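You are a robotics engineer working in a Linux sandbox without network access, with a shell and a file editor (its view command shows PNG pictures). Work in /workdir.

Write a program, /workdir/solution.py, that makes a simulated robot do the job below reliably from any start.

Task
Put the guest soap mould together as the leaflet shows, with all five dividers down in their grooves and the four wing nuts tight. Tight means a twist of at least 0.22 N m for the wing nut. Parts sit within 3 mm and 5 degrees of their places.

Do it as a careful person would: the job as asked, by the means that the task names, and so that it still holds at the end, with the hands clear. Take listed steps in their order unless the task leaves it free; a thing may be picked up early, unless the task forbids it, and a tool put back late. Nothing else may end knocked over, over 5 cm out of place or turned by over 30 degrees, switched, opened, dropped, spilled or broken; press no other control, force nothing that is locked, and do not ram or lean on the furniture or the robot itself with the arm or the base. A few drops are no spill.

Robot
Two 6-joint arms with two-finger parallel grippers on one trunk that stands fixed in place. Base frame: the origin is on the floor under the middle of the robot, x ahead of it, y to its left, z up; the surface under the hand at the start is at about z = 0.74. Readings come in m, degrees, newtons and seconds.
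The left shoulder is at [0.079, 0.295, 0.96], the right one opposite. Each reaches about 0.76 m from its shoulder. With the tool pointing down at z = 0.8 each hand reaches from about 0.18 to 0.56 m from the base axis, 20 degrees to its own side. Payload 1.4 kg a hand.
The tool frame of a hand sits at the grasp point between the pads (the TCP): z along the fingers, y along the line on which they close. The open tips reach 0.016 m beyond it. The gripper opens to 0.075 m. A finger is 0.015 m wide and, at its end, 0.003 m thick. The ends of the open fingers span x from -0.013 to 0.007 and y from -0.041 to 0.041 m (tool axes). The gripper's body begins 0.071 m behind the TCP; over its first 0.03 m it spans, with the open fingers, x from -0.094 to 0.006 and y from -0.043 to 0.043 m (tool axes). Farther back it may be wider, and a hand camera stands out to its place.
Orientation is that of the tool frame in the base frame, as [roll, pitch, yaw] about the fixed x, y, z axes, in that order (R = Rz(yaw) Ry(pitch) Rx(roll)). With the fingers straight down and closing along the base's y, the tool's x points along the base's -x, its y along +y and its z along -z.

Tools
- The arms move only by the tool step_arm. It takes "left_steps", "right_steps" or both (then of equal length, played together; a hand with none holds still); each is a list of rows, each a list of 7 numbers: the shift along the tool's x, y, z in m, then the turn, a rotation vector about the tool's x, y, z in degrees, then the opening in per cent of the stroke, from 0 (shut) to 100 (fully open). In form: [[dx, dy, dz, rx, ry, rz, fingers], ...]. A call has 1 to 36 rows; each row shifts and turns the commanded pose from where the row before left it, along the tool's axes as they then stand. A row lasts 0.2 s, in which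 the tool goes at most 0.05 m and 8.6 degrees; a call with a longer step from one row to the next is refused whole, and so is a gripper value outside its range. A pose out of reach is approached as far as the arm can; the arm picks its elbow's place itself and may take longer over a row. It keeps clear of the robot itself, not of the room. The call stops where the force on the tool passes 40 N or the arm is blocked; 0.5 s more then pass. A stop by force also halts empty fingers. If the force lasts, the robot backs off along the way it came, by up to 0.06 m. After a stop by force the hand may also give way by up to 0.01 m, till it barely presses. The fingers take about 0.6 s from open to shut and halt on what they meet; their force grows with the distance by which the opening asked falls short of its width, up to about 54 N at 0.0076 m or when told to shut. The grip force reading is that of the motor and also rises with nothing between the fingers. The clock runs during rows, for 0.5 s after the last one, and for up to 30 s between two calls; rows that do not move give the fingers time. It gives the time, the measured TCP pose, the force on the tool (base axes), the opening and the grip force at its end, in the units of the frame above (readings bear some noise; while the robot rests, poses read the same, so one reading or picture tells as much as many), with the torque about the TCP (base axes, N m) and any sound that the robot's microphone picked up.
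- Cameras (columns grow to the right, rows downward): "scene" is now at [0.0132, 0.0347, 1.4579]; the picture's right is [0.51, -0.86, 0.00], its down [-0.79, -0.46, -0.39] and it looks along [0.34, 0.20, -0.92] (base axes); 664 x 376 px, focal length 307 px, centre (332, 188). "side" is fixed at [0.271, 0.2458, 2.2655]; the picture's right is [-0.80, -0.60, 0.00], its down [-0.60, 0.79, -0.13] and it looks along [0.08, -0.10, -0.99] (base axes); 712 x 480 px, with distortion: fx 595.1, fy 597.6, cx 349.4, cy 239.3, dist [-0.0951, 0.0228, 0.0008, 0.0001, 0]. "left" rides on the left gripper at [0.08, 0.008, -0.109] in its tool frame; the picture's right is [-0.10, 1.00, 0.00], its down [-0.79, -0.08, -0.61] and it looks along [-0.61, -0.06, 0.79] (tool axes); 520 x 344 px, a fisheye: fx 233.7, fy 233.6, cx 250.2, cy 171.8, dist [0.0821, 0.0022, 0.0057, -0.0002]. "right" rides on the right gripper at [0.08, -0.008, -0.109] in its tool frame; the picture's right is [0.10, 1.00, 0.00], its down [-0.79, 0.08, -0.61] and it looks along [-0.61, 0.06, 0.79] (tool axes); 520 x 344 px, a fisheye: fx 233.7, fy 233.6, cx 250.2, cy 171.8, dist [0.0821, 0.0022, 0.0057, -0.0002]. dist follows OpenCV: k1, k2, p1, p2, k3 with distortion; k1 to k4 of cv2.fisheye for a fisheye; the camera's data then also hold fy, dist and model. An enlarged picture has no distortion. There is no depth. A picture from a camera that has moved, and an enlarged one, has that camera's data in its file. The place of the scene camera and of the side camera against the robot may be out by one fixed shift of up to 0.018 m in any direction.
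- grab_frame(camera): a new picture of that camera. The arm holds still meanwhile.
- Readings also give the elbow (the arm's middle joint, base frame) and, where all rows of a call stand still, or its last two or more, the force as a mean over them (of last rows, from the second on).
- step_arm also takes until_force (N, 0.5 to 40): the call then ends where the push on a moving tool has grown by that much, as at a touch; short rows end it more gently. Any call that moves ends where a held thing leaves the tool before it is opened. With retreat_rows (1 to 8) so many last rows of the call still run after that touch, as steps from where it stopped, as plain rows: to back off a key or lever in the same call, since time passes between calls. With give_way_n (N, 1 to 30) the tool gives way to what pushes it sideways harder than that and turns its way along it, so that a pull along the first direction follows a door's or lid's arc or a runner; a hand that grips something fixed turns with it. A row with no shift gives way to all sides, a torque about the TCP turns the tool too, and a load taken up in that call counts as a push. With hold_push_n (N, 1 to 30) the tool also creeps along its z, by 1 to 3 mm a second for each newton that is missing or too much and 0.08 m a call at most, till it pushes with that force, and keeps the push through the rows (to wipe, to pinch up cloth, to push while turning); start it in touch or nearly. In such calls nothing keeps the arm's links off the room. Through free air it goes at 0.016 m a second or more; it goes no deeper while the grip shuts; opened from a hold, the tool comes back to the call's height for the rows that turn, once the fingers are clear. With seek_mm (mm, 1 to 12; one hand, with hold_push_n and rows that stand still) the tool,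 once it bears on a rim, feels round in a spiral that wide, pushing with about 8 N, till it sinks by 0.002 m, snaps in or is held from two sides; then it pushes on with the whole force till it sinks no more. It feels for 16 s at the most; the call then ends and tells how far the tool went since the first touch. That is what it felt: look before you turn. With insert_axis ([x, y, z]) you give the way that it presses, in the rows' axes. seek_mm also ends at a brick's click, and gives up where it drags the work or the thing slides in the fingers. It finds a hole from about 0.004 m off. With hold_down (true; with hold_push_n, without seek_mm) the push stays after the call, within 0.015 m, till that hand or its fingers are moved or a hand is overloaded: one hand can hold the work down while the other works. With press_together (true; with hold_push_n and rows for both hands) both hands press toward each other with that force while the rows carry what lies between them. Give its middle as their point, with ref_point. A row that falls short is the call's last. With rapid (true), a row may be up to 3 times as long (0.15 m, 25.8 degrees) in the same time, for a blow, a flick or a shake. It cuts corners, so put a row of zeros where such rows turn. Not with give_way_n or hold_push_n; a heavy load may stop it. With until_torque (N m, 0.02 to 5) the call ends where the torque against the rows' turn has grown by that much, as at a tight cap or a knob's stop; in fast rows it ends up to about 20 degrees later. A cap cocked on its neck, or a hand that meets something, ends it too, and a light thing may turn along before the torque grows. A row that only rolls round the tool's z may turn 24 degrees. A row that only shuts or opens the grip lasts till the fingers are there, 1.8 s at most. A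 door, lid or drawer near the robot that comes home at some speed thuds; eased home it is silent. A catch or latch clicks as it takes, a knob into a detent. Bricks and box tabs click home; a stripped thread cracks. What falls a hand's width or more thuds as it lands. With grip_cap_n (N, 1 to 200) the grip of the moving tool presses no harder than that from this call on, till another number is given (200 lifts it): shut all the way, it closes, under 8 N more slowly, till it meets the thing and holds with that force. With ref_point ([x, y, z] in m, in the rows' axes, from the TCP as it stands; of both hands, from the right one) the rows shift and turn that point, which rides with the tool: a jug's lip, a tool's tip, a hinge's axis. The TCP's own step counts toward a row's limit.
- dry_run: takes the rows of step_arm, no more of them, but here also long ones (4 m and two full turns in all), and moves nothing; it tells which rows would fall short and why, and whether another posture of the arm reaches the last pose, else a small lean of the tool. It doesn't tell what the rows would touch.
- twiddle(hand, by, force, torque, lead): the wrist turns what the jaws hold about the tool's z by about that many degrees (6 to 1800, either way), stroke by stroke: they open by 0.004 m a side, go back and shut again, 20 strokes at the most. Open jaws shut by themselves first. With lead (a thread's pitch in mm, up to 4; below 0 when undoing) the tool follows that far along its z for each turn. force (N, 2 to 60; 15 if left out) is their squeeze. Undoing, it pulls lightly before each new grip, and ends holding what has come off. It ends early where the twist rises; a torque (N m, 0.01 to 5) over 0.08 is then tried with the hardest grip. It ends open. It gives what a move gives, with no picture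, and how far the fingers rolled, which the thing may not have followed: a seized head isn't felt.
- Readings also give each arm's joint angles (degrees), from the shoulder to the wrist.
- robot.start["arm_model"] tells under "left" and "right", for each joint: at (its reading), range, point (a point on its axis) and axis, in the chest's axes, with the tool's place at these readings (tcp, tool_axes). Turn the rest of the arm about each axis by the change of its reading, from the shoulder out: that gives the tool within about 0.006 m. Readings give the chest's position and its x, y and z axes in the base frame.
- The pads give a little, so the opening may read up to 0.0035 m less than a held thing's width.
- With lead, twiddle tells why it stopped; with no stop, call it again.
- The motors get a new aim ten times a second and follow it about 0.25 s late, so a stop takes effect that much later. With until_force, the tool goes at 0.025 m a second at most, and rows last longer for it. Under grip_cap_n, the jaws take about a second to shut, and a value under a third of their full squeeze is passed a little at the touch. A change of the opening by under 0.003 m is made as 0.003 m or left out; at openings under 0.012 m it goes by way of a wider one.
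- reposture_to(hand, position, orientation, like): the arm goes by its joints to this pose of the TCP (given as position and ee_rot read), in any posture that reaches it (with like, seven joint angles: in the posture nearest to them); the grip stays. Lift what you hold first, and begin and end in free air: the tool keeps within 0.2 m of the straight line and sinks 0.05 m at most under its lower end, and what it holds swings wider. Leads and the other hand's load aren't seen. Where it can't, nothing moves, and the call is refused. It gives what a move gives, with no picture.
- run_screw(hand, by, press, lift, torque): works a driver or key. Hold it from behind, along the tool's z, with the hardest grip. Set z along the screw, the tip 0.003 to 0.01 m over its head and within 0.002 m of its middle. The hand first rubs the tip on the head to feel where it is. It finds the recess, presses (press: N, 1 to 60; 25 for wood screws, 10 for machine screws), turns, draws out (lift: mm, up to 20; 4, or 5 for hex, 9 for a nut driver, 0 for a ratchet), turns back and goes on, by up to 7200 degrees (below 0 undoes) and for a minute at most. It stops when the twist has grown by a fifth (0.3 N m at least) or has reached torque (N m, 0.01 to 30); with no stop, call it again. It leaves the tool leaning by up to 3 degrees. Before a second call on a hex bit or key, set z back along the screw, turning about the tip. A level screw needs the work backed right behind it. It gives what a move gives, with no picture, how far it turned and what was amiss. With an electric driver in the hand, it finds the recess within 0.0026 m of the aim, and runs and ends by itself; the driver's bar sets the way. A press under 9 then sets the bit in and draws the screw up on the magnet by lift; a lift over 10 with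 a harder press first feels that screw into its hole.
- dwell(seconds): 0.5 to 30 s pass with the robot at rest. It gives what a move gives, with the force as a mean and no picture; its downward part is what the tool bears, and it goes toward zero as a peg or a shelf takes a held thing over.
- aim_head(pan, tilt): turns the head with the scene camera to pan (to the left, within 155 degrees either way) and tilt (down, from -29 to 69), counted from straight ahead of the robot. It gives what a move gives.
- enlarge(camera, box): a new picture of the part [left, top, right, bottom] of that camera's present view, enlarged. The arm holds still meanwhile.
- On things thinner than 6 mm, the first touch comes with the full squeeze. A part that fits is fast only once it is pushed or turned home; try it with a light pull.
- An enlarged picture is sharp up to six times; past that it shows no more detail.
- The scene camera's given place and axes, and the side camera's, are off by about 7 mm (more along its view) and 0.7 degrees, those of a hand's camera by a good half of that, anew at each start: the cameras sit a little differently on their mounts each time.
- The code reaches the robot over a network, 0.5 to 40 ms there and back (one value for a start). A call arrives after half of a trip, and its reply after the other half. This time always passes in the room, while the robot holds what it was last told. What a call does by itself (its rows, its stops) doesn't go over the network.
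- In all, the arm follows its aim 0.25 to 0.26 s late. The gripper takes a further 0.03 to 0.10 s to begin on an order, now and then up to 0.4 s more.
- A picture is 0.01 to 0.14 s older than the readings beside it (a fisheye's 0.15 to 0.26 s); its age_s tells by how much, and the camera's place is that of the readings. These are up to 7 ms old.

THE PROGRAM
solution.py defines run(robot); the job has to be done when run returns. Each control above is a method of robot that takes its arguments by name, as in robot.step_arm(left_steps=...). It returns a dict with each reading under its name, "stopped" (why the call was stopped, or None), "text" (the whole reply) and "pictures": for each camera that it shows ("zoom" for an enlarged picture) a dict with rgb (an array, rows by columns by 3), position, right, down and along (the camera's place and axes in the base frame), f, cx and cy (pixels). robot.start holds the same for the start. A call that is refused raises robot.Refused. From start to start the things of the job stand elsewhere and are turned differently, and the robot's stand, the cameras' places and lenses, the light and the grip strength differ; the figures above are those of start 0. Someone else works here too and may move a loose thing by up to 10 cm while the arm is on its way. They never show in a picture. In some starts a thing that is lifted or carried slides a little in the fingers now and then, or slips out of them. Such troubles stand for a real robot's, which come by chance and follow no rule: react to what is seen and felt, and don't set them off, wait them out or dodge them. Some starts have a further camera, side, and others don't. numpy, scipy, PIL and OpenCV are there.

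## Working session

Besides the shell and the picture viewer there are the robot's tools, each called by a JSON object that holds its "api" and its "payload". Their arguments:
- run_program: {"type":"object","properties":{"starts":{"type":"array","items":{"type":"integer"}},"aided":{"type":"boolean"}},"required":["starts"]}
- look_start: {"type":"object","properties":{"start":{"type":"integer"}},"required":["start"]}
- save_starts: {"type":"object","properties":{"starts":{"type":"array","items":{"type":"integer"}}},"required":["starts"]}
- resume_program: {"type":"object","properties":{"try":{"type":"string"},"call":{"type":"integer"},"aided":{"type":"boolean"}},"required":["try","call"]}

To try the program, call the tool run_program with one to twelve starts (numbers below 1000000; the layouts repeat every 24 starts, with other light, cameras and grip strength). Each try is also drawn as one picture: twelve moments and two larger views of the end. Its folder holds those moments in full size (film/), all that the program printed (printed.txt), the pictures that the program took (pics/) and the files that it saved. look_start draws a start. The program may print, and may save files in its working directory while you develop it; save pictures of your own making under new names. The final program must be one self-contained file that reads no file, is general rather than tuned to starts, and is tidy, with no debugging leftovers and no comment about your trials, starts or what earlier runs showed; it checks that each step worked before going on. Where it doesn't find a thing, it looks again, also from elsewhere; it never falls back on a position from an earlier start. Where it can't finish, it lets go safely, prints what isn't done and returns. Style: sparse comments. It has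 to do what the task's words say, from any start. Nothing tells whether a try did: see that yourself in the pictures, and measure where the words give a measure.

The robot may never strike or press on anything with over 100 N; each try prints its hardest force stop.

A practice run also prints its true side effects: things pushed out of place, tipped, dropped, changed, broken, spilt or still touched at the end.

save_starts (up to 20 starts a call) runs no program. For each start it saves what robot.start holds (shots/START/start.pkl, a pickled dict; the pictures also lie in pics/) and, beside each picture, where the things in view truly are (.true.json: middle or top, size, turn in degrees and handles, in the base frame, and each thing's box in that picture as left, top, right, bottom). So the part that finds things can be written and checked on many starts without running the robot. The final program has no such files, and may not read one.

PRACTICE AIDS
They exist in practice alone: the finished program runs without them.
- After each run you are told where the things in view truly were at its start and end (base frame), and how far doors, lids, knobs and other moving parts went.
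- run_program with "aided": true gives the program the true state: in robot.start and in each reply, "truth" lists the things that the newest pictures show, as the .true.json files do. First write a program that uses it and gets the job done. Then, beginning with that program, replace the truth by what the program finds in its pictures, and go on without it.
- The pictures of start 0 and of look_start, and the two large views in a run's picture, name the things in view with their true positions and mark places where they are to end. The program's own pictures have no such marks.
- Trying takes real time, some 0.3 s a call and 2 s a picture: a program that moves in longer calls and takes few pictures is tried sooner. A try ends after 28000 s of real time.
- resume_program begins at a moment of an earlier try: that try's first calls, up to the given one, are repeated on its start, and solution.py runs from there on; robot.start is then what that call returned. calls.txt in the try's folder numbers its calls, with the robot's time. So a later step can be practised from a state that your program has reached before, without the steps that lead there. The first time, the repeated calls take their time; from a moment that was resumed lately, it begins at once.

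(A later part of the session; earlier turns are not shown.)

```bash
cd /workdir && cat src/i_hands.py
```

```text
# ---------------------------------------------------------------- handling

SLIDE = 7 * MM


def parked(arm):
    return np.array([75 * np.sign(arm.chain.root[1]), 0, 83, 97, 0, 0]) * DEG


class Hands:
    def __init__(self, robot):
        self.robot = robot
        self.arms = [Arm(robot, hand) for hand in HANDS]
        self.eyes = Eyes(robot, self.arms)
        self.parts = self.eyes.parts
        self.survey = Survey(self.eyes)
        self.planner = Planner(self.arms, self.survey)
        self.working, self.move, self.thread, self.calibrated = None, None, None, []

    @property
    def base(self):
        return self.eyes.of("base")[0]

    def route(self, arm, goal):
        """Poses that lead to the goal, no higher than it takes to clear everything on the way."""
        ground = self.planner.ground(arm.held)
        body = hand_skin(round(max(arm.width, arm.opening), 3))
        if arm.held:
            body = np.vstack([body, apply(arm.held.T @ shift(z=-SLIDE), lattice(arm.held.shape.block(), 0.015))])
        inland, best = depth_inside(self.survey.table), (np.inf, None)
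        for radii in ((0, 1), (0.26, 0.46), (0.26, 0.40), (0.3, 0.34)):
            stops = []
            for T in (arm.tool.T, goal):
                out = (T[:3, 3] - arm.chain.root) * (1, 1, 0)
                stops.append(pose(p=unit(out) * np.clip(np.linalg.norm(out), *radii) - out) @ T)
            knots = [arm.angles_for(T) for T in (arm.tool.T, *stops, goal)]
            path = [knots[0]]
            for a, b in zip(knots, knots[1:]):
                path += list(np.linspace(a, b, 1 + int(np.ceil(2.5 * arm.strides(a, b, 0.6) - 0.01)))[1:])
            poses, read = np.array([(arm.true_pose(q), arm.chain.pose(q)) for q in path]).swapaxes(0, 1)
            lift = np.maximum(0.014 - ground.gap(poses, body, 0.014), 0)
            lift = np.array([lift[max(i - 2, 0):i + 3].max() for i in range(len(lift))])
            lift = np.minimum(np.maximum.accumulate(lift), np.maximum.accumulate(lift[::-1])[::-1])
            poses[:, 2, 3] += lift
            read[:, 2, 3] += lift
            q, spare = arm.chain.solve(read)
            strain = np.maximum(arm.chain.limits[:, 0] - q, q - np.minimum(arm.chain.limits[:, 1], FOLDED + 5 * DEG)).max() + 3 * DEG
            cost = lift.max() + 0.0003 * len(path) + 4 * max(-spare.min(), 0) + 2 * max(strain, 0)
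            cost += 0.002 * np.sum(lookup(inland, poses[:, :3, 3]) < 0.015) * bool(arm.held)
            best = min(best, (cost, poses), key=lambda b: b[0])
        if best[0] > 0.3:
            raise Trouble("the way is blocked")
        return best[1]

    def travel(self, arm, goal):
        poses = self.route(arm, goal)
        arm.along([poses[0]], 0.012, list(poses[2:-1:2]) + [poses[-1]], [goal])
        arm.trim(goal, 0.35)

    def park(self):
        if self.working:
            self.travel(self.working, self.working.true_pose(parked(self.working)))
        self.working = None

    def use(self, arm):
        if self.working is not arm:
            self.park()
            self.working = arm
        if arm not in self.calibrated:
            self.calibrate(arm)
            self.calibrated.append(arm)

    def calibrate(self, arm):
        """Looks at the fingertips and the table from a few postures."""
        toward = self.base.world[:2, 3] - arm.chain.root[:2]
        mounted = seen = 0
        arm.opening = STROKE
        for swing, twist_, lean in ((-5, 0, -15), (10, 45, 0), (-15, -45, 0), (20, 0, 0), (0, 20, -25), (-30, 0, 0)):
            angle = np.arctan2(toward[1], toward[0]) + swing * DEG * np.sign(arm.chain.root[1]) * -1
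            spot = arm.chain.root[:2] + 0.39 * np.array([np.cos(angle), np.sin(angle)])
            self.travel(arm, flat(*spot, angle + twist_ * DEG, TABLE + 0.16) @ DOWN @ turn(y=lean * DEG))
            mounted = mounted or self.eyes.calibrate_mount(arm)
            if mounted:
                self.eyes.fit(arm, self.eyes.view(arm), {p: level(p, DISTURBED * 0.5) for p in self.parts if p.parent is None}, (6, 4, 2, 1))
                seen += 1
            if seen == 3:
                return
        if not seen:
            raise Trouble(f"the {arm.hand} camera does not show the fingertips")

    def spot(self, arm, part, wide):
        """Looks at a part on the table or in the rack from close by."""
        view = self.eyes.view(arm, [part.middle] * (part.kind == "nut"))
        root = part.parent or part
        if part.kind == "nut":
            self.eyes.fit(arm, view)
            angles, span, step = (range(-90, 90, 6), 0.012, MM) if wide else (range(-8, 9, 2), 0.003, 0.5 * MM)
            for _ in range(1 + wide):
                score = search(view, part, self.parts, [turn(z=a * DEG) for a in angles], grid(span, span, 0, step), step)
                log("  search %.2f" % score)
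                if score > 0.25:
                    break
                span *= 2.5
            fit = self.eyes.fit(arm, view, reaches=(1, 0.5))
        elif wide:
            fit = self.eyes.fit(arm, view, {root: 0.5 * FALLEN if root.propped else level(root, DISTURBED)}, (8, 5, 3, 2, 1, 0.5))
        else:
            fit = self.eyes.fit(arm, view, reaches=(3, 2, 1, 0.5))
        if wide or self.eyes.shows(view, part):
            self.eyes.confirm(arm, fit, part)
        return view

    def hunt(self, kind, spot):
        """Looks for a part that has fallen, from several sides, with a hand camera."""
        views = [self.survey.view]
        for arm, T in self.planner.vantages(spot):
            self.use(arm)
            arm.opening = STROKE
            self.travel(arm, T)
            view = self.eyes.view(arm)
            self.eyes.fit(arm, view)
            views.append(View(frozen(arm.camera), view.pictures, map(frozen, view.hiding)))
        dump(self, views, spot)  # dev
        T = locate(SHAPES[kind], views, self.parts, spot)
        if T is not None:
            if kind in WALLS and T[:3, 0] @ self.survey.astray[SHAPES[kind].name].world[:3, 0] < 0:
                T = upside_down(kind, T)
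            ground = self.planner.ground()
            part = min(forms(kind, T), key=lambda p: min(self.planner.picks(p, ground)[0].min() + RELAY * (p.kind != kind), 20) - p.T[2, 2])
            if part.T[2, 2] > np.cos(8 * DEG) and apply(part.T, outline(part.kind))[:, 2].max() < TABLE + 6 * MM:
                part.T = flat(*part.T[:2, 3], yaw_of(part.T))
            part.askew = part.kind in DIVIDERS
            log("HUNTED", part.kind, part.middle * 1000, part.T[2, :3], true_error(self, part))
            self.parts.append(part)
        return T is not None

    def reach(self, arm, T, within):
        arm.glide(T, 0.006)
        arm.trim(T, 0.35)
        e = arm.error(T)  # dev
        arm.settle(T, within, 2)
        log("   reach", e / U, arm.error(T) / U, arm.force)
        return np.all(np.abs(arm.error(T)) < 2 * within)

    def take(self, move):
        """Picks a part up, unless a close look shows that it lies otherwise than the move was planned for."""
        part, arm, grasps = move.part, move.arm, GRASPS[move.part.kind]
        self.use(arm)
        grip = tipped(move.tip) @ grasps.poses[move.grasp]
        rise = part.shape.size[2] - apply(grasps.poses[move.grasp], TIP * UP)[2]
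        arm.opening = max(grasps.opening(move.grasp, move.tip), 0.04)
        self.travel(arm, part.world @ shift(z=rise + 0.03) @ grip)
        planned, cost = part.world, self.planner.pick_cost(move)
        view = self.spot(arm, part, True)
        if part.kind in WALLS and groove_side(view, part, self.parts) < -0.25:
            part.T = part.T @ turn(z=np.pi)
            return
        if np.any(np.abs(untwist(inv(planned) @ part.world)) > sigmas(3, 3, 3, 3, 3, 3)) and self.planner.pick_cost(move) > cost + 1.3:
            log("  REPLAN", untwist(inv(planned) @ part.world) / U, cost, self.planner.pick_cost(move))
            return
        arm.opening = grasps.opening(move.grasp, move.tip)
        self.reach(arm, part.world @ shift(z=rise + 0.007) @ grip, sigmas(3, 2.5, 4, 1.5, 1.5, 1.5))
        self.spot(arm, part, False)
        if not self.reach(arm, part.world @ grip, sigmas(2, 1.5, 1.2 if part.shape.size[2] < 0.02 else 3.5, 1.5, 1.5, 1.5)):
            raise Lost(f"the fingers do not get round the {part.shape.name}")
        if part.shape.size[2] < 5 * MM:
            arm.glide(part.world @ shift(z=-5 * MM) @ grip, 0.002)
        if part.parent:
            part.T = part.T @ shift(z=1.5 * MM)
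        move.origin = part.world
        self.seize(move, 3 * MM)

    def seize(self, move, play_along, lift=0.02):
        """Shuts the fingers on the part that stands between them, notes how it lies in the hand, and lifts it."""
        part, arm, grasps = move.part, move.arm, GRASPS[move.part.kind]
        off = untwist(inv(part.world @ tipped(move.tip) @ grasps.poses[move.grasp]) @ arm.tool.T) * (1, 0, 1, 0, 1, 0)
        arm.jaws(0)
        log("took", part.kind, off / U, "width", arm.width, arm.reply[arm.hand + "_grip_force"])
        thickness = grasps.thickness[move.grasp]
        if not max(thickness - 5 * MM, MM) < arm.width < thickness + 2.5 * MM:
            raise Lost(f"the fingers missed the {part.shape.name}")
        part.parent, part.T, arm.held, arm.grasped = arm.tool, inv(grasps.poses[move.grasp] @ twist(off)), part, arm.width
        if part.kind in DIVIDERS:
            view, turns = self.close_up(arm), turns_about(0.04 * UP, (0, 1, 0), np.arange(-2, 2.1, 0.5))
            search(view, part, [part], turns, grid(play_along, 0, 0, 0.25 * MM), 0.4 * MM, (0, -1), 0.05, 0.03)
            Fit([view], [part], {part: sigmas(1.5, 0.3, 0.2, 0.4, 1.2, 0.5)}, reaches=(1, 0.5))
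            log("  reference", untwist(grasps.poses[move.grasp] @ twist(off) @ part.T) / U)
        part.gripped = part.T
        arm.glide(shift(z=lift) @ arm.tool.T, 0.005)

    def hand_over(self, move):
        """Holds a part aslant by its edges, for the other hand to take it by its faces."""
        giver, lying, onward = move.arm, move.part, move.onward
        taker, grasps = onward.arm, GRASPS[LYING[lying.kind]]
        offer, grip = move.goal @ inv(lying.T), grasps.poses[onward.grasp]
        self.travel(giver, offer)
        giver.shake(offer)
        self.study(giver)
        part = onward.part = Part(LYING[lying.kind], lying.world @ upright_in(lying.shape))
        expected = part.T  # dev
        index, rise = self.parts.index(lying), part.shape.size[2] - apply(grip, TIP * UP)[2]
        self.parts[index], taker.opening = part, grasps.opening(onward.grasp) + 0.01
        try:
            self.travel(taker, part.world @ shift(z=0.07) @ grip)
            for gap in (0.025, 0.008):
                self.reach(taker, part.world @ shift(z=rise + gap) @ grip, sigmas(3, 2.5, 4, 1.5, 1.5, 1.5))
                self.spot(taker, part, gap > 0.01)
                log("  offered", untwist(inv(expected) @ part.world) / U, true_error(self, part))
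            if not self.reach(taker, part.world @ grip, sigmas(2.5, 2, 3.5, 2, 2, 2)):
                raise Trouble(f"the fingers do not get round the {part.shape.name}")
            self.seize(onward, 4 * MM, 0)
        except Trouble:
            self.parts[index], taker.held = lying, None
            self.step_back(taker, grasps.opening(onward.grasp) + 0.01)
            raise
        giver.held, self.working, self.move = None, taker, onward
        onward.origin, part.askew = flat(*move.origin[:2, 3], yaw_of(move.origin)), part.kind in DIVIDERS
        self.step_back(giver, GRASPS[lying.kind].opening(move.grasp))
        if part.kind in WALLS:
            self.put_aside(onward)

    def step_back(self, arm, opening):
        arm.jaws(opening)
        arm.glide(arm.tool.T @ shift(z=-0.06), 0.008)
        self.travel(arm, arm.true_pose(parked(arm)))

    def let_go(self, move, parent=None):
        move.arm.held = None
        move.part.attach(parent)
        move.arm.jaws(GRASPS[move.part.kind].opening(move.grasp))

    def regrip(self, move, ledge):
        """Stands a divider on a ledge and takes it afresh, which undoes any sliding in the fingers."""
        arm, part, grip = move.arm, move.part, GRASPS[move.part.kind].poses[move.grasp]
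        part.T = inv(grip) @ shift(x=(grip @ part.T)[0, 3])
        self.travel(arm, shift(z=0.035) @ ledge @ inv(part.T))
        self.reach(arm, shift(z=0.028) @ ledge @ inv(part.T), sigmas(2, 1.5, 3, 1.5, 1.5, 1))
        arm.glide(shift(z=-MM) @ ledge @ inv(part.T), 0.003)
        log("  on ledge", untwist(inv(ledge) @ part.world) / U, arm.force)
        self.let_go(move)
        part.T, part.askew = ledge @ shift(*(inv(ledge) @ part.T)[:2, 3]), False
        arm.glide(part.world @ grip, 0.003)
        self.seize(move, 7 * MM)

    def close_up(self, arm):
        """A view with the held part's near end enlarged."""
        part = arm.held
        near = np.sign(apply(inv(part.T), arm.camera.T[:3, 3])[0]) * min(part.shape.size[0] / 2 - 0.01, 0.08)
        return self.eyes.view(arm, [part.middle if part.kind == "nut" else apply(part.world, (near, 0, 0))])

    def study(self, arm):
        """Looks at the part in the hand and at what lies below it. A thin part, seen edge-on, shows only that it slid, not how."""
        part, view = arm.held, self.close_up(arm)
        before, pivot = part.T, apply(inv(part.T), 0.6 * TIP * UP)
        if part.kind != "nut":
            shifts = grid(4 * MM, 0, 12 * MM, MM) - 9 * MM * UP
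            search(view, part, [part], turns_about(pivot, (0, 1, 0), range(-24, 25, 2)), shifts, MM, (0, -1), 0.25, 0.08, (8, 1, 1))
        elif self.eyes.shows(view, part):
            search(view, part, [part], turns_about(pivot, (0, 1, 0), range(-18, 19, 3)), grid(2 * MM, 0, 4 * MM) - 3 * MM * UP, reluctance=0.1)
        slid = untwist(inv(before) @ part.T)
        if np.all(np.abs(slid) < sigmas(4.5, 9, 2.6, 9, 3.5, 9)):
            part.T = before
        elif part.kind in IN_GROOVES:
            log("  SLID", slid / U)
            part.T, part.askew = before, True
        else:
            log("  SLID", slid / U)
            part.gripped = part.T
        expected = part.gripped @ twist(untwist(inv(part.gripped) @ part.T) * (1, 0, 1, 0, 1, 0))
        fit = self.eyes.fit(arm, view, {part: (sigmas(2, 0.3, 1.0, 0.4, 1.5, 0.5), expected)}, (3, 2, 1, 0.5))
        log("  study", slid[::2] / U[::2], "across %.2f/%d" % fit.support(part, across=True))
        return fit

    def face(self, move, hover):
        """Studies the held part over the mould; makes sure that the mould is there and that the grip is still good."""
        move.arm.shake(hover)
        move.arm.trim(hover, 0.7)
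        self.eyes.confirm(move.arm, self.study(move.arm), self.base)
        part = move.part
        depth = part.shape.size[2] - apply(inv(part.T), TIP * UP)[2]
        pivoted = np.linalg.norm(untwist(GRASPS[part.kind].poses[move.grasp] @ part.T)[3:])
        if part.kind not in IN_GROOVES and (depth < dict(bar=4, nut=12).get(part.kind, 9) * MM or pivoted > 14 * DEG):
            move.tries = np.inf
            raise Trouble(f"the {part.shape.name} has slid too far in the fingers")

    def put_aside(self, move):
        """Gives a move whose part is in the hand a free spot for its goal."""
        aside = None if move.part.kind in DIVIDERS else self.planner.relay(move.part, begun=move).goal
        move.slot, move.onward, move.goal = None, None, move.origin if aside is None else aside

    def set_down(self, move):
        arm, part = move.arm, move.part
        self.travel(arm, shift(z=0.02) @ move.goal @ inv(part.T))
        self.study(arm)
        self.reach(arm, shift(z=0.006) @ move.goal @ inv(part.T), sigmas(3, 3, 3, 1, 1, 2))
        arm.glide(shift(z=-0.003) @ move.goal @ inv(part.T), 0.003)
        arm.wait()
        log("set down", untwist(inv(move.goal) @ part.world) / U)
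        self.let_go(move)
        part.relays, part.askew = part.relays + 1, False
        part.T, part.lost = flat(*part.T[:2, 3], yaw_of(part.T)), part.kind in TOPPLE
        arm.glide(pose(p=move.goal[:3, 2] * (part.shape.size[2] + 0.01)) @ arm.tool.T, 0.008)

    def drag(self, arm, stud, grasp, pull):
        """Pulls the base by a stud, and tells whether it came along."""
        self.use(arm)
        grip = GRASPS["stud"].poses[grasp]

        def at(z=0.0):
            return pose(p=apply(self.base.world, stud) + z * UP) @ grip

        arm.opening = 0.04
        self.travel(arm, at(0.04))
        self.spot(arm, self.base, True)
        arm.opening = GRASPS["stud"].opening(grasp)
        self.reach(arm, at(0.024), sigmas(2, 2, 3, 2, 2, 2))
        self.reach(arm, at(), sigmas(1.5, 2, 3, 2, 2, 2))
        arm.jaws(0)
        if arm.width < 2 * MM:
            raise Lost("the fingers missed the stud")
        start, before = arm.tool.T, apply(self.base.T, stud)
        arm.glide(pose(p=pull + 0.008 * unit(pull)) @ start, 0.006)
        arm.wait()
        log("dragged", pull / MM, (arm.tool.T - start)[:3, 3] / MM, "width", arm.width, "force", arm.force)
        arm.shake(arm.tool.T, 1.2)
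        self.base.T = dragged(self.base.T, stud, (arm.tool.T - start)[:3, 3])[-1]
        expected = self.base.T  # dev
        arm.jaws(GRASPS["stud"].opening(grasp))
        arm.glide(shift(z=0.045) @ arm.tool.T)
        view = self.eyes.view(arm)
        search(view, self.base, self.parts, turns_about(stud, UP, range(-16, 17)), grid(0.008, 0.008, 0, 2 * MM), 2 * MM)
        self.eyes.confirm(arm, self.eyes.fit(arm, view, {self.base: level(self.base, DISTURBED)}), self.base)
        log("   base off model", untwist(inv(expected) @ self.base.T) / U)
        return (apply(self.base.T, stud) - before) @ pull > 0.3 * pull @ pull

    def seated(self, arm, part):
        """Looks at a part in its slot from aside, where its height shows, and tells whether it is down."""
        seat, above = part.T, shift(z=0.045) @ arm.tool.T
        arm.glide(above, 0.008)
        offsets = np.array([0, -0.03, 0.03, -0.055, 0.055])
        stands = np.array([pose(p=y * part.world[:3, 1]) @ above for y in offsets])
        self.travel(arm, stands[np.argmin(np.minimum(arm.effort(stands), 9) - 70 * np.abs(offsets))])
        view = self.eyes.view(arm)
        self.eyes.fit(arm, view, {part: sigmas(1, 1, 2, 1, 1, 0.5)})
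        search(view, part, self.parts, turns_about((0, 0, 0), (0, 1, 0), range(-18, 19)), grid(0, 0, 0.023, MM) + 0.021 * UP, MM, (0,), reluctance=0.05)
        fit = self.eyes.fit(arm, view, {part: sigmas(1, 1, 2, 1, 1, 0.5)}, (2, 1, 0.5))
        ends = apply(inv(seat) @ part.T, np.outer((-0.5, 0.5), (part.shape.size[0], 0, 0)))
        log("  placed", part.kind, untwist(inv(part.nominal) @ part.T) / U, ends[:, 2] / MM, "%.2f/%d" % fit.support(part), "across %.2f/%d" % fit.support(part, across=True))
        if ends[:, 2].max() > 4.5 * MM or fit.support(part)[0] < 0.4:
            return False
        part.T = seat
        self.eyes.fit(arm, view, {part: sigmas(1, 1, 0.2, 0.4, 0.1, 0.5)}, (2, 1, 0.5))
        return True

    def insert(self, move):
        arm, part = move.arm, move.part
        mating = Mating(self.eyes, move)
        self.travel(arm, mating.hover())
        for attempt in range(4):
            self.face(move, mating.hover())
            if part.askew and part.kind in DIVIDERS:
                self.regrip(move, mating.ledge())
                self.travel(arm, mating.hover())
                self.face(move, mating.hover())
            elif part.askew and part.kind == "short" and part.relays < 3:
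                self.put_aside(move)
                return self.set_down(move)
            if mating.enter(attempt):
                break
            mating.withdraw()
            part.askew = True
        else:
            raise Trouble(f"the {part.shape.name} does not go in")
        part.slot, part.nominal = move.slot, SLOTS[part.kind][move.slot] @ mating.way
        self.let_go(move, self.base)
        part.T = inv(self.base.world) @ mating.seat()
        part.done = self.seated(arm, part)
        if not part.done:
            part.slot, part.askew = None, True
            part.attach(None)

    def start_nut(self, move):
        arm, nut, thread = move.arm, move.part, self.thread
        self.travel(arm, thread.aim(14))
        for attempt in range(4):
            self.face(move, thread.aim(12))
            try:
                if thread.start(attempt):
                    nut.slot = move.slot
                    return thread.swing_back(True)
            except Lost:
                nut.slot, nut.lost = move.slot, False
                thread.release()
                raise
        raise Trouble("the wing nut does not take on its stud")

    def return_to_nut(self, move):
        arm, nut, thread = move.arm, move.part, self.thread
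        self.use(arm)
        arm.opening = Threading.OPEN
        self.travel(arm, thread.around(35))
        if not thread.inspect():
            nut.slot, nut.lost = None, True
            nut.attach(None)
            raise Lost("the wing nut is not on its stud")
        arm.glide(thread.around(), 0.006)
        thread.line_up()

    def screw(self, move):
        """Starts the nut in the hand, or takes up one that is on its stud already, and runs it down until it is tight."""
        arm = move.arm
        thread = self.thread = Threading(self.eyes, move)
        if arm.held:
            self.start_nut(move)
        else:
            self.return_to_nut(move)
        for stroke in range(20):
            if thread.stroke():
                break
            thread.swing_back(stroke % 4 == 3)
        else:
            raise Trouble("the wing nut does not come tight")
        thread.release()
        arm.wait(3)
        arm.glide(shift(z=0.035) @ arm.tool.T, 0.008)
        thread.inspect()
        if thread.height > Threading.SEATED + 3:
            raise Trouble("the wing nut is stuck above the bar")
        move.part.done = True
```

```bash
cd /workdir && cat dev/flat.py; echo ------; cat dev/drop.py; echo -----; cat dev/stub.py; echo ----; cat dev/aid.py | head -120
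```

```text
exec(open('/workdir/dev/aid.py').read())
def practise(robot,kind,n,limit):
    job=Job(Counted(robot)); rng=np.random.default_rng(START); left=[n]; _deliver=Job.deliver
    job.undone=lambda:{kind:1}
    def fetch():
        for a in job.arms:
            if a not in job.calibrated: job.use(a)
        return False
    job.fetch_base=fetch
    job.vacancies=lambda k:{i:flat(0.38,0,np.pi/2,TABLE+0.06)@T for i,T in enumerate(SLOTS[k])}
    def deliver(self,move):
        if move.part.kind==kind and move.slot is not None:
            arm=move.arm; part=move.part
            if not left[0] or time.time()-T0>limit: self.study(arm); raise SystemExit
            left[0]-=1
            spots,extra=self.planner.spots(kind+'_flat',self.planner.ground(part),None,0.014)
            G=shift(z=0.09)@spots@inv(part.T); ok=(arm.effort(G)<1)&(extra<0.8)&(np.abs(spots[:,1,3])<0.4)
            goal=G[ok][rng.integers(ok.sum())]@turn(x=rng.choice([-1,1])*0.25)
            self.travel(arm,goal); arm.held=None; part.attach(None); part.lost=True
            log('DROP at',part.middle*1000); arm.jaws(0.06); raise Lost('dropped on purpose')
        return _deliver(self,move)
    Job.deliver=deliver
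    _stock=Job.take_stock
    def stock(self):
        _stock(self); log('  truth',[(t['centre'],t.get('yaw'),t.get('tilt'),t['foot_top_z']) for t in TRUTH if KEY.get(t['name'])==kind])
    Job.take_stock=stock
    play({arm: [parked(arm)] * 3 for arm in job.arms})
    unsure=True; bad=0
    try:
        for _ in range(60):
            if time.time()-T0>limit+300: break
            try:
                if unsure or any(p.lost for p in job.parts): job.take_stock()
                unsure=False; job.step()
            except Trouble as e:
                log('TROUBLE',e.args[0]); unsure=True; bad=0 if 'purpose' in e.args[0] else bad+1
                if bad>1: break
                if job.move and bad: job.planner.discourage(job.move)
    except SystemExit: pass
    except Exception: log(traceback.format_exc())
    log('END')
------
exec(open('/workdir/dev/aid.py').read())
def practise(robot,cp,seed,n,kind='bar',lo=0.55):
    job=restore(Counted(robot),cp); rng=np.random.default_rng(seed); left=[n]; _deliver=Job.deliver
    def deliver(self,move):
        if move.part.kind==kind and (move.slot is not None or lo<0.5):
            if not left[0]: raise SystemExit
            left[0]-=1; arm=move.arm; part=move.part
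            goal=(Mating(self.eyes,move).hover() if kind!='nut' else Threading(self.eyes,move).aim(14)) if move.slot is not None else shift(z=0.02)@move.goal@inv(part.T)
            goal=shift(*rng.normal(0,0.012,2))@goal@turn(z=rng.normal(0,0.2))
            poses=self.route(arm,goal); k=max(int(len(poses)*rng.uniform(lo,1.0)),3); poses=poses[:k]
            arm.along([poses[0]],0.012,list(poses[2:-1:2])+[poses[-1]],[poses[-1]]); arm.held=None; part.attach(None); part.lost=True
            log('DROP at',part.middle*1000); arm.jaws(0.06); raise Lost('dropped on purpose')
        return _deliver(self,move)
    Job.deliver=deliver
    _stock=Job.take_stock
    def stock(self):
        _stock(self); log('  truth',[(t['centre'],t.get('yaw'),t.get('tilt'),t['foot_top_z']) for t in TRUTH if KEY.get(t['name'])==kind])
    Job.take_stock=stock
    unsure=False; bad=0
    try:
        for _ in range(60):
            try:
                if unsure or any(p.lost for p in job.parts): job.take_stock()
                unsure=False; job.step()
            except Trouble as e:
                log('TROUBLE',e.args[0]); unsure=True; bad=0 if 'purpose' in e.args[0] else bad+1
                if bad>2: break
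                if isinstance(e,Stuck): job.place=None
                elif job.move: job.planner.discourage(job.move) if bad else None
    except SystemExit: pass
    except Exception: log(traceback.format_exc())
    log('END')
-----
exec(open('/workdir/dev/aid.py').read())
def run(robot):
    job=Job(Counted(robot)); job.PATIENCE=6
    try: job.work(); job.finish()
    except Exception: log(traceback.format_exc())
    log('END',job.undone())
----
exec(open('/workdir/dev/lib.py').read())
import traceback
LOG=open('log.txt','w'); NPIC=[0]; T0=time.time(); CALLS=[0]
def log(*a): print('%4d %4d'%(time.time()-T0,CALLS[0]),*a,file=LOG,flush=True)
START=int(os.getcwd().split('start')[-1].split('_')[0]) if 'start' in os.getcwd() else 0
def snap(fit,view,tag):
    NPIC[0]+=1; mosaic([draw(fit,p) for p in view.pictures],f'fit{NPIC[0]:03d}.jpg',cols=len(view.pictures),size=(900,700) if len(view.pictures)>1 else (1040,690))
_fit=Eyes.fit
def fit_logged(self,arm,view,*a,tag='',**k):
    T=arm.tool.T.copy(); old={p:p.T.copy() for p in self.parts}; f=_fit(self,arm,view,*a,**k); snap(f,view,tag)
    log(f'  . fit{NPIC[0]}',arm.hand[0],(untwist(inv(T)@arm.tool.T)/U).round(1),' '.join('%s:%.2f/%d'%(p.kind[:2],*f.support(p)) for p in f.nodes[1:] if sum(m['rim'].sum() for m in f.matches if m['part'] is p)>15))
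    if arm.held and arm.held in f.nodes: log('  .    held change',untwist(inv(old[arm.held])@arm.held.T)/U,'sd',np.sqrt(np.diag(f.doubt(arm.held)))/U,'%.2f/%d'%f.support(arm.held))
    return f
Eyes.fit=fit_logged
KNOWN={'stopped','text','clock','position','ee_rot','force','torque','gripper_width','grip_force','joint angles','elbow','chest position','chest axes','head pan, tilt','pictures','truth','mean force'}
TRUTH=[]; BASE=[]; SHOTS=[]
def true_error(job,p):
    c=[t for t in TRUTH if KEY.get(t['name'])==KEY_OF.get(p.kind,p.kind)]
    if not c or not BASE: return None
    b=BASE[0]; Tb=flat(*b['centre'][:2],yaw_of(job.base.world)+wrap(b['yaw']*DEG-yaw_of(job.base.world),np.pi),b['foot_top_z'][0]); M=job.base.world@inv(Tb)
    t=min(c,key=lambda t:np.linalg.norm(apply(M,t['centre'])-p.middle)); X=apply(p.world,p.shape.hull.corners)[:,2]-job.base.world[2,3]+b['foot_top_z'][0]
    return np.r_[apply(inv(p.world),apply(M,t['centre']))-UP*p.shape.size[2]/2,np.array(t['foot_top_z'])-(X.min(),X.max()),t.get('tilt',0)*MM,np.arccos(min(p.world[2,2],1))/DEG*MM]/MM
_study=Hands.study
def study(self,arm):
    p=arm.held; st=dict(kind=p.kind,T=p.T.copy(),gripped=p.gripped.copy(),cam=arm.camera.T.copy(),width=arm.width)
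    f=_study(self,arm); after=p.T; e=true_error(self,p); p.T=st['T']; e0=true_error(self,p); p.T=after
    if e is not None:
        log('  TRUE-model',p.kind,'before',e0.round(1),'after',e.round(1)); st.update(e0=e0,e=e,after=after,shots=SHOTS[-2:],hue=self.eyes.hues[arm.hand],tool=arm.tool.T)
        pickle.dump(st,open(f'study{NPIC[0]:03d}.pkl','wb'))
    return f
Hands.study=study
_insert=Hands.insert
def insert(self,move):
    _insert(self,move); e=true_error(self,move.part)
    if e is not None: log('  TRUE-placed',e.round(1))
Hands.insert=insert
def say(m):
    g=GRASPS[m.part.kind]; return '%s%s %s c%.1f dx%d l%d%s'%(m.part.kind,'>%d'%m.slot if m.slot is not None else ' HAND' if m.onward else ' RELAY',m.arm.hand[0],m.cost,g.along[m.grasp],g.lean[m.grasp],' tip%d/%d'%tuple(np.round(m.tip[::2]/DEG)) if m.tip is not None and m.tip.any() else '') if m.arm else 'impossible '+m.part.kind
class Counted:
    def __init__(s,r): s.r=r; s.start=r.start; s.Refused=r.Refused
    def __getattr__(s,n):
        f=getattr(s.r,n)
        def g(**k):
            CALLS[0]+=1; r=f(**k)
            if r.get('truth'): TRUTH[:]=r['truth'] if isinstance(r['truth'],list) else r['truth']['things']; BASE[:]=[t for t in TRUTH if t['name']=='mould base'] or BASE
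            for k in r.get('pictures',{}): SHOTS.append(r['pictures'][k]); del SHOTS[:-4]
            if r.get('stopped') and 'torque grew' not in r['stopped']: log('  !',n,r['stopped'][:150])
            if 'sound' in r.get('text','').lower() or 'heard' in r.get('text','').lower(): log('  ! sound',[l for l in r['text'].split('\n') if 'sound' in l.lower() or 'heard' in l.lower()])
            return r
        return g
def checkpoint(job):
    st=dict(parts=[(p.kind,p.T,p.slot,p.nominal,job.parts.index(p.parent) if p.parent in job.parts else None) for p in job.parts],
        arms=[{k:v for k,v in a.__dict__.items() if k in('chain','calibration','aim','q','slack','opening','width')}|dict(cam=a.camera.T,tool=a.tool.T) for a in job.arms],
        done=[p.done for p in job.parts],place=job.place,pulls=job.pulls_left,mount=job.survey.mount,head=job.survey.head,hues=job.eyes.hues,cam=job.survey.camera.T,clutter=job.survey.clutter,table=job.survey.table,working=job.working and job.working.hand,calibrated=[a.hand for a in job.calibrated])
    for a in st['arms']: a['chain']=a['chain'].__dict__; a['calibration']=(a['calibration'].state,a['calibration'].cov)
    import gzip; pickle.dump(st,gzip.open(f'cp{CALLS[0]}.pkl','wb',1)); log('checkpoint')
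def restore(robot,path):
    import gzip; st=pickle.load(gzip.open(path,'rb')); reply=robot.start; robot.start=pickle.load(open(f'/workdir/shots/{START%24}/start.pkl','rb'))
    CALLS[0]=int(path.split('cp')[-1][:-4]); job=Job(robot)
    for k,T,slot,nom,_ in st['parts']: p=Part(k,T); p.slot=slot; p.nominal=nom; job.parts.append(p)
    for p,r in zip(job.parts,st['parts']): p.parent=None if r[4] is None else job.parts[r[4]]
    for a,d in zip(job.arms,st['arms']):
        a.chain.__dict__.update(d.pop('chain')); a.calibration.state,a.calibration.cov=d.pop('calibration'); a.camera.T=d.pop('cam'); a.tool.T=d.pop('tool'); a.__dict__.update(d)
    for p,d in zip(job.parts,st.get('done',[p.slot is not None for p in job.parts])): p.done=d
    job.place,job.pulls_left,job.survey.mount,job.survey.head=st.get('place',job.base.T),st.get('pulls',0),st.get('mount',np.eye(4)),st.get('head')
    job.eyes.hues=st['hues']; job.survey.camera=Node(st['cam']); job.survey.clutter=st['clutter']; job.survey.table=st['table']
    job.working=([a for a in job.arms if a.hand==st['working']]+[None])[0]; job.calibrated=[a for a in job.arms if a.hand in st['calibrated']]
    return job
def nut_shortcut(full=1):
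    _stroke,_screw=Threading.stroke,Hands.screw; n=[0]
    def stroke(self):
        self.count=getattr(self,'count',0)+1
        return _stroke(self) or (n[0]>=full and self.count>=1)
    def screw(self,move):
        _screw(self,move)
        if n[0]>=full: move.part.done=True
        n[0]+=move.part.done
    Threading.stroke,Hands.screw=stroke,screw
def dump(job,views,spot):
    import gzip
    pickle.dump(dict(spot=spot,views=[(v.camera.T,{k:(x.astype(np.float16) if k=='rgb' else x) for k,x in v.pictures[0].__dict__.items() if k!='grain'},[b.T for b in v.hiding]) for v in views],parts=[(p.kind,p.world) for p in job.parts],truth=list(TRUTH),base=list(BASE)),gzip.open(f'hunt{CALLS[0]}.pkl','wb',1))
KEY_OF=dict(on_edge='bar',**LYING)
```

```bash
cd /workdir && cat src/g_survey.py; cat dev/t21.py
```

```text
# ---------------------------------------------------------------- the view from the head

CELL = 2 * MM
CORNER = np.array([-0.1, -0.6])
CELLS = CORNER + CELL * np.moveaxis(np.mgrid[:560, :750], 0, -1)
COUNTS = dict(base=1, long=2, short=2, yellow=2, blue=3, bar=2, nut=4)
SLIDING = sigmas(4, 4, 0.01, 0.01, 0.01, 3)


def lookup(image, X):
    index = ((X[..., :2] - CORNER) / CELL + 0.5).astype(int)
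    return image[np.clip(index[..., 0], 0, image.shape[0] - 1), np.clip(index[..., 1], 0, image.shape[1] - 1)]


def fill(image, uv, value):
    cv2.fillConvexPoly(image, cv2.convexHull((np.clip(uv, -9999, 9999) * 16).astype(np.int32)), value, shift=4)


def paint(image, X, value):
    fill(image, (X[:, 1::-1] - CORNER[::-1]) / CELL, value)


def disc(radius):
    n = int(round(radius / CELL))
    return (np.hypot(*np.mgrid[-n:n + 1, -n:n + 1]) <= n + 0.45).astype(np.uint8)


def depth_inside(mask):
    return cv2.distanceTransform(mask.astype(np.uint8), cv2.DIST_L2, 5) * CELL


def rectangles(field, length, width, most=6):
    """Flat poses at which a rectangle of this size best matches the field, with their scores."""
    every = 1 + int(width / 0.04)
    seeds = CELLS[::every, ::every][field[::every, ::every] > 0.4]
    seeds = seeds[::1 + len(seeds) // 6000]
    if not len(seeds):
        return []
    xs, out = np.linspace(-0.47, 0.47, 12) * length, 3 * MM + every * CELL
    inner = [(x, y * max(width / 2 - CELL * every, 0)) for x in xs for y in (-1, 1)]
    sides = [(x, y * (width / 2 + out)) for x in xs for y in (-1, 1)]
    ends = [(x * (length / 2 + out), y * width) for x in (-1, 1) for y in (-0.3, 0, 0.3)]
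    points = np.array(inner + sides + ends)
    weights = np.r_[[1 / 24] * 24, [-0.6 / 24] * 24, [-0.4 / 6] * 6]
    yaws = np.arange(0, 180, 3 if width > 8 * MM else 1.5) * DEG
    scores = np.array([lookup(field, seeds[:, None] + points @ rot(yaw * UP)[:2, :2].T) @ weights for yaw in yaws])
    yaws, scores = yaws[scores.argmax(0)], scores.max(0)
    found = []
    while len(found) < most and scores.max() > 0.3:
        k = scores.argmax()
        T = flat(*seeds[k], yaws[k])
        found.append((T, scores[k]))
        local = np.abs((seeds - seeds[k]) @ T[:2, :2])
        scores[(local[:, 0] < 0.6 * length) & (local[:, 1] < width / 2 + out)] = 0
    return found


class Survey:
    """Finds the parts, the table top and what else stands on it."""

    def __init__(self, eyes):
        self.eyes, self.parts = eyes, eyes.parts
        self.mount, self.head, self.phantoms, self.astray = np.eye(4), None, [], {}

    def look(self, pan, tilt):
        if self.head != (pan, tilt):
            self.eyes.robot.aim_head(pan=pan, tilt=tilt)
            self.head = pan, tilt
        whole = self.eyes.picture("scene")
        w, h = whole.size // 3
        canvas = np.zeros((3 * whole.size[1], 3 * whole.size[0], 3), np.float32)
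        focal, centre = 3 * whole.focal, 3 * whole.centre + 1
        for box in [(i * w, j * h, i * w + w + 1, j * h + h + 1) for j in range(3) for i in range(3)]:
            tile = self.eyes.robot.enlarge(camera="scene", box=[int(v) for v in box])["pictures"]["zoom"]
            k = focal[0] / tile["f"]
            M = np.c_[k * np.eye(2), centre - k * (np.array([tile["cx"], tile["cy"]]) - 0.5)]
            cv2.warpAffine(tile["rgb"].astype(np.float32), M, canvas.shape[1::-1], canvas, cv2.INTER_LINEAR, cv2.BORDER_TRANSPARENT)
        self.picture = Picture(dict(tile, rgb=canvas, f=focal[0], cx=centre[0] + 0.5, cy=centre[1] + 0.5), whole.hue)
        self.camera = Node(whole.given @ self.mount)
        self.view = View(self.camera, [self.picture], [frozen(body) for arm in self.eyes.arms for body in arm.bodies])

    def pixels(self, X):
        return self.picture.project(apply(inv(self.camera.T), X))

    def from_above(self, image, z):
        uv = self.pixels(np.dstack([CELLS, np.full(CELLS.shape[:2], TABLE + z)])).astype(np.float32)
        return cv2.remap(image, uv[..., 0], uv[..., 1], cv2.INTER_LINEAR)

    def colours(self, z):
        return self.picture.classify(self.from_above(self.picture.rgb, z))

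    def footprints(self, colour, low, high):
        """Where an upright column of this colour could stand, apart from the parts already found."""
        colours = [YELLOW, WOOD] if colour == YELLOW else [colour]
        field = np.min([self.colours(z)[..., colours].sum(-1) for z in np.linspace(low, high, 2 + int((high - low) / 0.014))], 0)
        for part in self.parts:
            paint(field, apply(part.world, part.shape.hull.corners), 0.0)
        return field * self.table

    def find_table(self):
        green = cv2.morphologyEx((self.colours(0)[..., GREEN] > 0.6).astype(np.uint8), cv2.MORPH_OPEN, disc(5 * MM))
        count, labels, stats, _ = cv2.connectedComponentsWithStats(cv2.dilate(green, disc(14 * MM)))
        if count < 2:
            raise Trouble("the table is not in view")
        spots = CELLS[(labels == 1 + stats[1:, cv2.CC_STAT_AREA].argmax()) & (green > 0)]
        self.table, lower_rim = np.zeros_like(green), np.zeros_like(green)
        paint(self.table, spots, 1)
        paint(lower_rim, spots + 0.035 * (spots - self.camera.T[:2, 3]), 1)
        self.table &= lower_rim

    def match(self, part, reaches=(5, 3, 2, 1)):
        """Fits a part that lies on the table, and tells how well its outline agrees with the picture."""
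        start = part.T
        Fit([self.view], [part], {part: level(part, SLIDING)}, self.parts, reaches)
        found = part.T
        support = Fit([self.view], [part], {part: (level(part, SLIDING + sigmas(0, 0, 12, 0.5, 0.5, 0)), start)}, self.parts, (4, 2, 1)).support(part)[0]
        part.T = found
        return support

    def find(self, kind, strict):
        """Looks for parts of a kind that stand on the table; if strict, only for those that are in plain view."""
        shape = SHAPES[kind]
        length, width, height = shape.size
        field = self.footprints(shape.colour, height - 0.003 if kind == "base" else 0.004, height - 0.003)
        found = []
        for T, score in rectangles(field, length, width):
            part = Part(kind, T)
            support = self.match(part)
            if kind in WALLS and groove_side(self.view, part, self.parts) < 0:
                part.T = part.T @ turn(z=np.pi)
            log("   find", kind, part.middle[:2], "%.2f %.2f %.2f" % (score, support, self.shown(part)))
            if support > 0.35 and not (strict and min(score, support, self.shown(part)) < 0.75):
                found.append((score + support, part))
        self.adopt(kind, found)

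    def adopt(self, kind, found):
        """Takes on the best of the scored finds; those that a close look has failed to confirm before come last."""
        def rank(find):
            return 0.4 * sum(np.linalg.norm(find[1].middle - p.middle) < 0.012 for p in self.phantoms if p.kind == kind) - find[0]

        self.parts += [part for _, part in sorted(found, key=rank)[:self.wanted(kind)]]

    def traces(self, kind):
        """Places where a missing part's colour shows, on the table or above it."""
        shape = SHAPES[kind]
        colour = self.picture.classify(self.picture.rgb, strict=True)[..., shape.colour].copy()
        for part in self.parts:
            if part.shape.colour == shape.colour:
                fill(colour, self.pixels(apply(part.world, part.shape.hull.corners)), 0.0)
        found = rectangles(self.from_above(colour, 0.035) * self.table, 0.8 * shape.size[0], 0.03, 3)
        return [T[:3, 3] + 0.035 * UP for T, _ in found]

    def unexplained(self, z):
        """The cells that show neither the table nor a known part."""
        known = np.zeros(self.picture.rgb.shape[:2], np.uint8)
        for part in self.parts:
            for solid in part.shape.solids:
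                fill(known, self.pixels(apply(part.world, solid.corners)), 1)
        known = self.from_above(cv2.dilate(known, np.ones((7, 7), np.uint8)), z)
        return (self.colours(z)[..., GREEN] < 0.35) & (known == 0) & (self.table > 0)

    def find_nuts(self):
        odd = self.unexplained(6 * MM).astype(np.uint8)
        count, labels, stats, _ = cv2.connectedComponentsWithStats(cv2.dilate(odd, disc(2 * MM)))
        found = []
        for i in range(1, count):
            spots = CELLS[(labels == i) & (odd > 0)] if max(stats[i, 2:4]) * CELL < 0.055 else []
            if len(spots) > 12:
                nut = Part("nut", flat(*spots.mean(0), 0))
                score = search(self.view, nut, self.parts, [turn(z=a * DEG) for a in range(0, 180, 10)], grid(0.009, 0.009, 0, MM), MM)
                if score > 0.24:
                    found.append((score + min(len(spots), 50) / 200, nut))
        self.adopt("nut", found)

    def find_rack(self):
        """Any one divider suggests places for the full rack; the best of them is fitted with all five."""
        kinds = ["yellow"] * 2 + ["blue"] * 3
        ys = RACK_PITCH * np.arange(2, -3, -1)
        fields = {kind: self.footprints(SHAPES[kind].colour, 0.024, 0.053) for kind in DIVIDERS}
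        guesses = np.array([T @ turn(z=flip) @ shift(x, -y) for kind, field in fields.items()
                            for T, _ in rectangles(field, *SHAPES[kind].size[:2], 3) for flip in (0, np.pi)
                            for y in ys for x in np.arange(-25, 26) * CELL])
        if not len(guesses):
            return
        rows = [(cv2.dilate(fields[kind], disc(CELL)), SHAPES[kind].size[0] / 2, y) for kind, y in zip(kinds, ys)]
        rows += [(self.colours(0.019)[..., BROWN], 0.035, y - RACK_PITCH / 2) for y in ys[:4]]
        score = 0
        for field, half, y in rows:
            xs = np.r_[np.linspace(-1, 1, 16) * (half - 0.002), np.outer((-1, 1), half + np.array([4, 8, 12]) * MM).ravel()]
            X = guesses[:, None, :3, 3] + np.c_[xs, 0 * xs + y, 0 * xs] @ guesses[:, :3, :3].swapaxes(1, 2)
            score = score + lookup(field, X) @ np.r_[[1 / 16] * 16, [-0.1] * 6]
        if score.max() > 2.5:
            rack = Part("rack", guesses[score.argmax()])
            group = [rack] + [Part(kind, shift(0, y, RACK_FLOOR), rack) for kind, y in zip(kinds, ys)]
            Fit([self.view], group, {rack: SLIDING}, self.parts, (5, 3, 2, 1))
            self.parts += group

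    def align(self):
        """The parts' known sizes and the flat table tell the camera's height and tilt."""
        parts = [p for p in self.parts if p.kind != "nut"]
        loose = {p: level(p, SLIDING * (0.3 if p.parent else 3)) for p in parts}
        loose[self.camera] = level(self.camera, sigmas(0.01, 0.01, 12, 0.8, 0.8, 0.01)), self.picture.given
        Fit([self.view], parts, loose, reaches=(4, 3, 2, 1, 1))

    def find_clutter(self):
        """Heights of everything else: pink card lies flat, small things are low, large ones may stand up steeply."""
        odd = cv2.morphologyEx(self.unexplained(0).astype(np.uint8), cv2.MORPH_OPEN, disc(3 * MM))
        odd = cv2.morphologyEx(odd, cv2.MORPH_CLOSE, disc(8 * MM))
        colours = self.colours(0)
        count, labels, stats, _ = cv2.connectedComponentsWithStats(odd)
        height = np.where(depth_inside(1 - self.table) > 0.04, 0.05, 0.0)
        for i in range(1, count):
            blob = labels == i
            if stats[i, cv2.CC_STAT_AREA] * CELL ** 2 < 0.008:
                height[blob] = 0.035
            else:
                pink = cv2.blur(colours[..., OTHER], (15, 15)) > 0.5
                height[blob] = np.where(pink, 0.008, 0.02 + 3 * depth_inside(blob & ~pink | (self.table == 0)))[blob]
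        x, y = np.moveaxis(CELLS, -1, 0)
        height[(x < PLATFORM[0]) & (np.abs(y) < PLATFORM[1])] = PLATFORM[2] + 0.005 - TABLE
        height[np.hypot(x, y) < 0.06] = 0.7
        for arm in self.eyes.arms:
            height[np.linalg.norm(CELLS - arm.chain.root[:2], axis=-1) < 0.085] = 0.35
        self.clutter = (TABLE + np.minimum(height, 0.7)).astype(np.float32)

    def follow(self, root):
        """Finds the base or the rack again, with what it carries, even if it has been pushed aside."""
        group = [root] + [p for p in self.parts if p.parent is root]
        support = Fit([self.view], group, {root: SLIDING}, self.parts, (4, 2, 1)).support(*group)[0]
        log("  review", root.kind, support)
        if support < 0.55:
            before = root.T
            search(self.view, root, self.parts, turns_about((0, 0, 0), UP, range(-40, 41, 2)), grid(0.12, 0.12, 0, 3 * MM), 3 * MM)
            if Fit([self.view], group, {root: SLIDING}, self.parts, (4, 2, 1)).support(*group)[0] < support + 0.1:
                root.T = before

    def shown(self, part):
        """The share of a part that is in view."""
        X, eye = apply(part.world, part.shape.rows[::4, :3]), self.camera.T[:3, 3]
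        covered = np.any([hidden(p, eye, X, 0.0) for p in self.parts + self.view.hiding if p is not part], 0)
        return np.mean(self.picture.inside(self.pixels(X)) & ~covered)

    def review(self):
        """Lines the camera up with the known parts, and forgets the loose ones that are no longer where they were."""
        loose = [p for p in self.parts if p.parent is None and p.kind not in ("base", "rack")]
        self.phantoms += [p for p in loose if p.lost]
        self.parts[:] = [p for p in self.parts if p not in self.phantoms]
        parts = [p for p in self.parts if p.kind != "nut" and (p.parent is None or isinstance(p.parent, Part))]
        Fit([self.view], parts, {self.camera: level(self.camera, sigmas(3, 3, 3, 0.5, 0.5, 0.5))}, self.parts, (6, 4, 2, 1))
        for root in self.eyes.of("base") + self.eyes.of("rack"):
            self.follow(root)
        for part in loose:
            if part in self.parts and self.shown(part) > 0.6 and (part.kind == "nut" or self.match(part) < 0.55):
                self.parts.remove(part)
        self.astray.update({p.shape.name: p for p in loose if p not in self.parts})
        for part in self.parts:
            part.lost = False

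    def wanted(self, kind):
        return COUNTS[kind] - sum(p.shape.name == SHAPES[kind].name for p in self.parts)

    def missing(self):
        return [kind for kind in COUNTS if self.wanted(kind)]

    def run(self, pan=15, tilt=58):
        self.look(pan, tilt)
        first = not self.parts
        if not first:
            self.review()
        self.find_table()
        for kind in self.missing():
            if kind in ("base", "bar") or kind in WALLS and SHAPES[kind].name not in self.astray:
                self.find(kind, strict=kind == "bar" and not first)
        if not self.eyes.of("rack"):
            self.find_rack()
        if first and self.parts:
            self.align()
            self.find_table()
        self.mount = inv(self.picture.given) @ self.camera.T
        self.find_nuts()
        self.find_clutter()
exec(open('/workdir/dev/lib.py').read())
import gzip
L=[]
def log(*a): L.append(a)
def load(f):
    d=pickle.load(gzip.open(f,'rb')); views=[]
    for Tc,pd,hid in d['views']:
        p=Picture.__new__(Picture); p.__dict__.update(pd); p.rgb=p.rgb.astype(np.float32)
        shapes=[FINGERS[-1],FINGERS[1],PALM]*2
        views.append(View(Node(Tc),[p],[Node(T,s) for T,s in zip(hid,shapes)]))
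    return d,views,[Part(k,T) for k,T in d['parts']]
if __name__=='__main__':
  for a in sys.argv[1:]:
    kind,f=a.split(':'); d,views,parts=load(f); L.clear(); t=time.time()
    T=locate(SHAPES[kind],views,parts,d['spot']); print(f,'%.0fs'%(time.time()-t),None if T is None else (T[:3,3],T[2,:3]))
    R=[(float(l[3].split('/')[0])*(2+float(l[4].split('/')[0]))/3,l[1:]) for l in L if l[0].strip()=='try']
    seen=set()
    for r in sorted(R,key=lambda r:-r[0]):
        k=tuple(np.round(r[1][-1]*1.2))
        if k not in seen: seen.add(k); print('   %.2f'%r[0],*r[1])
```

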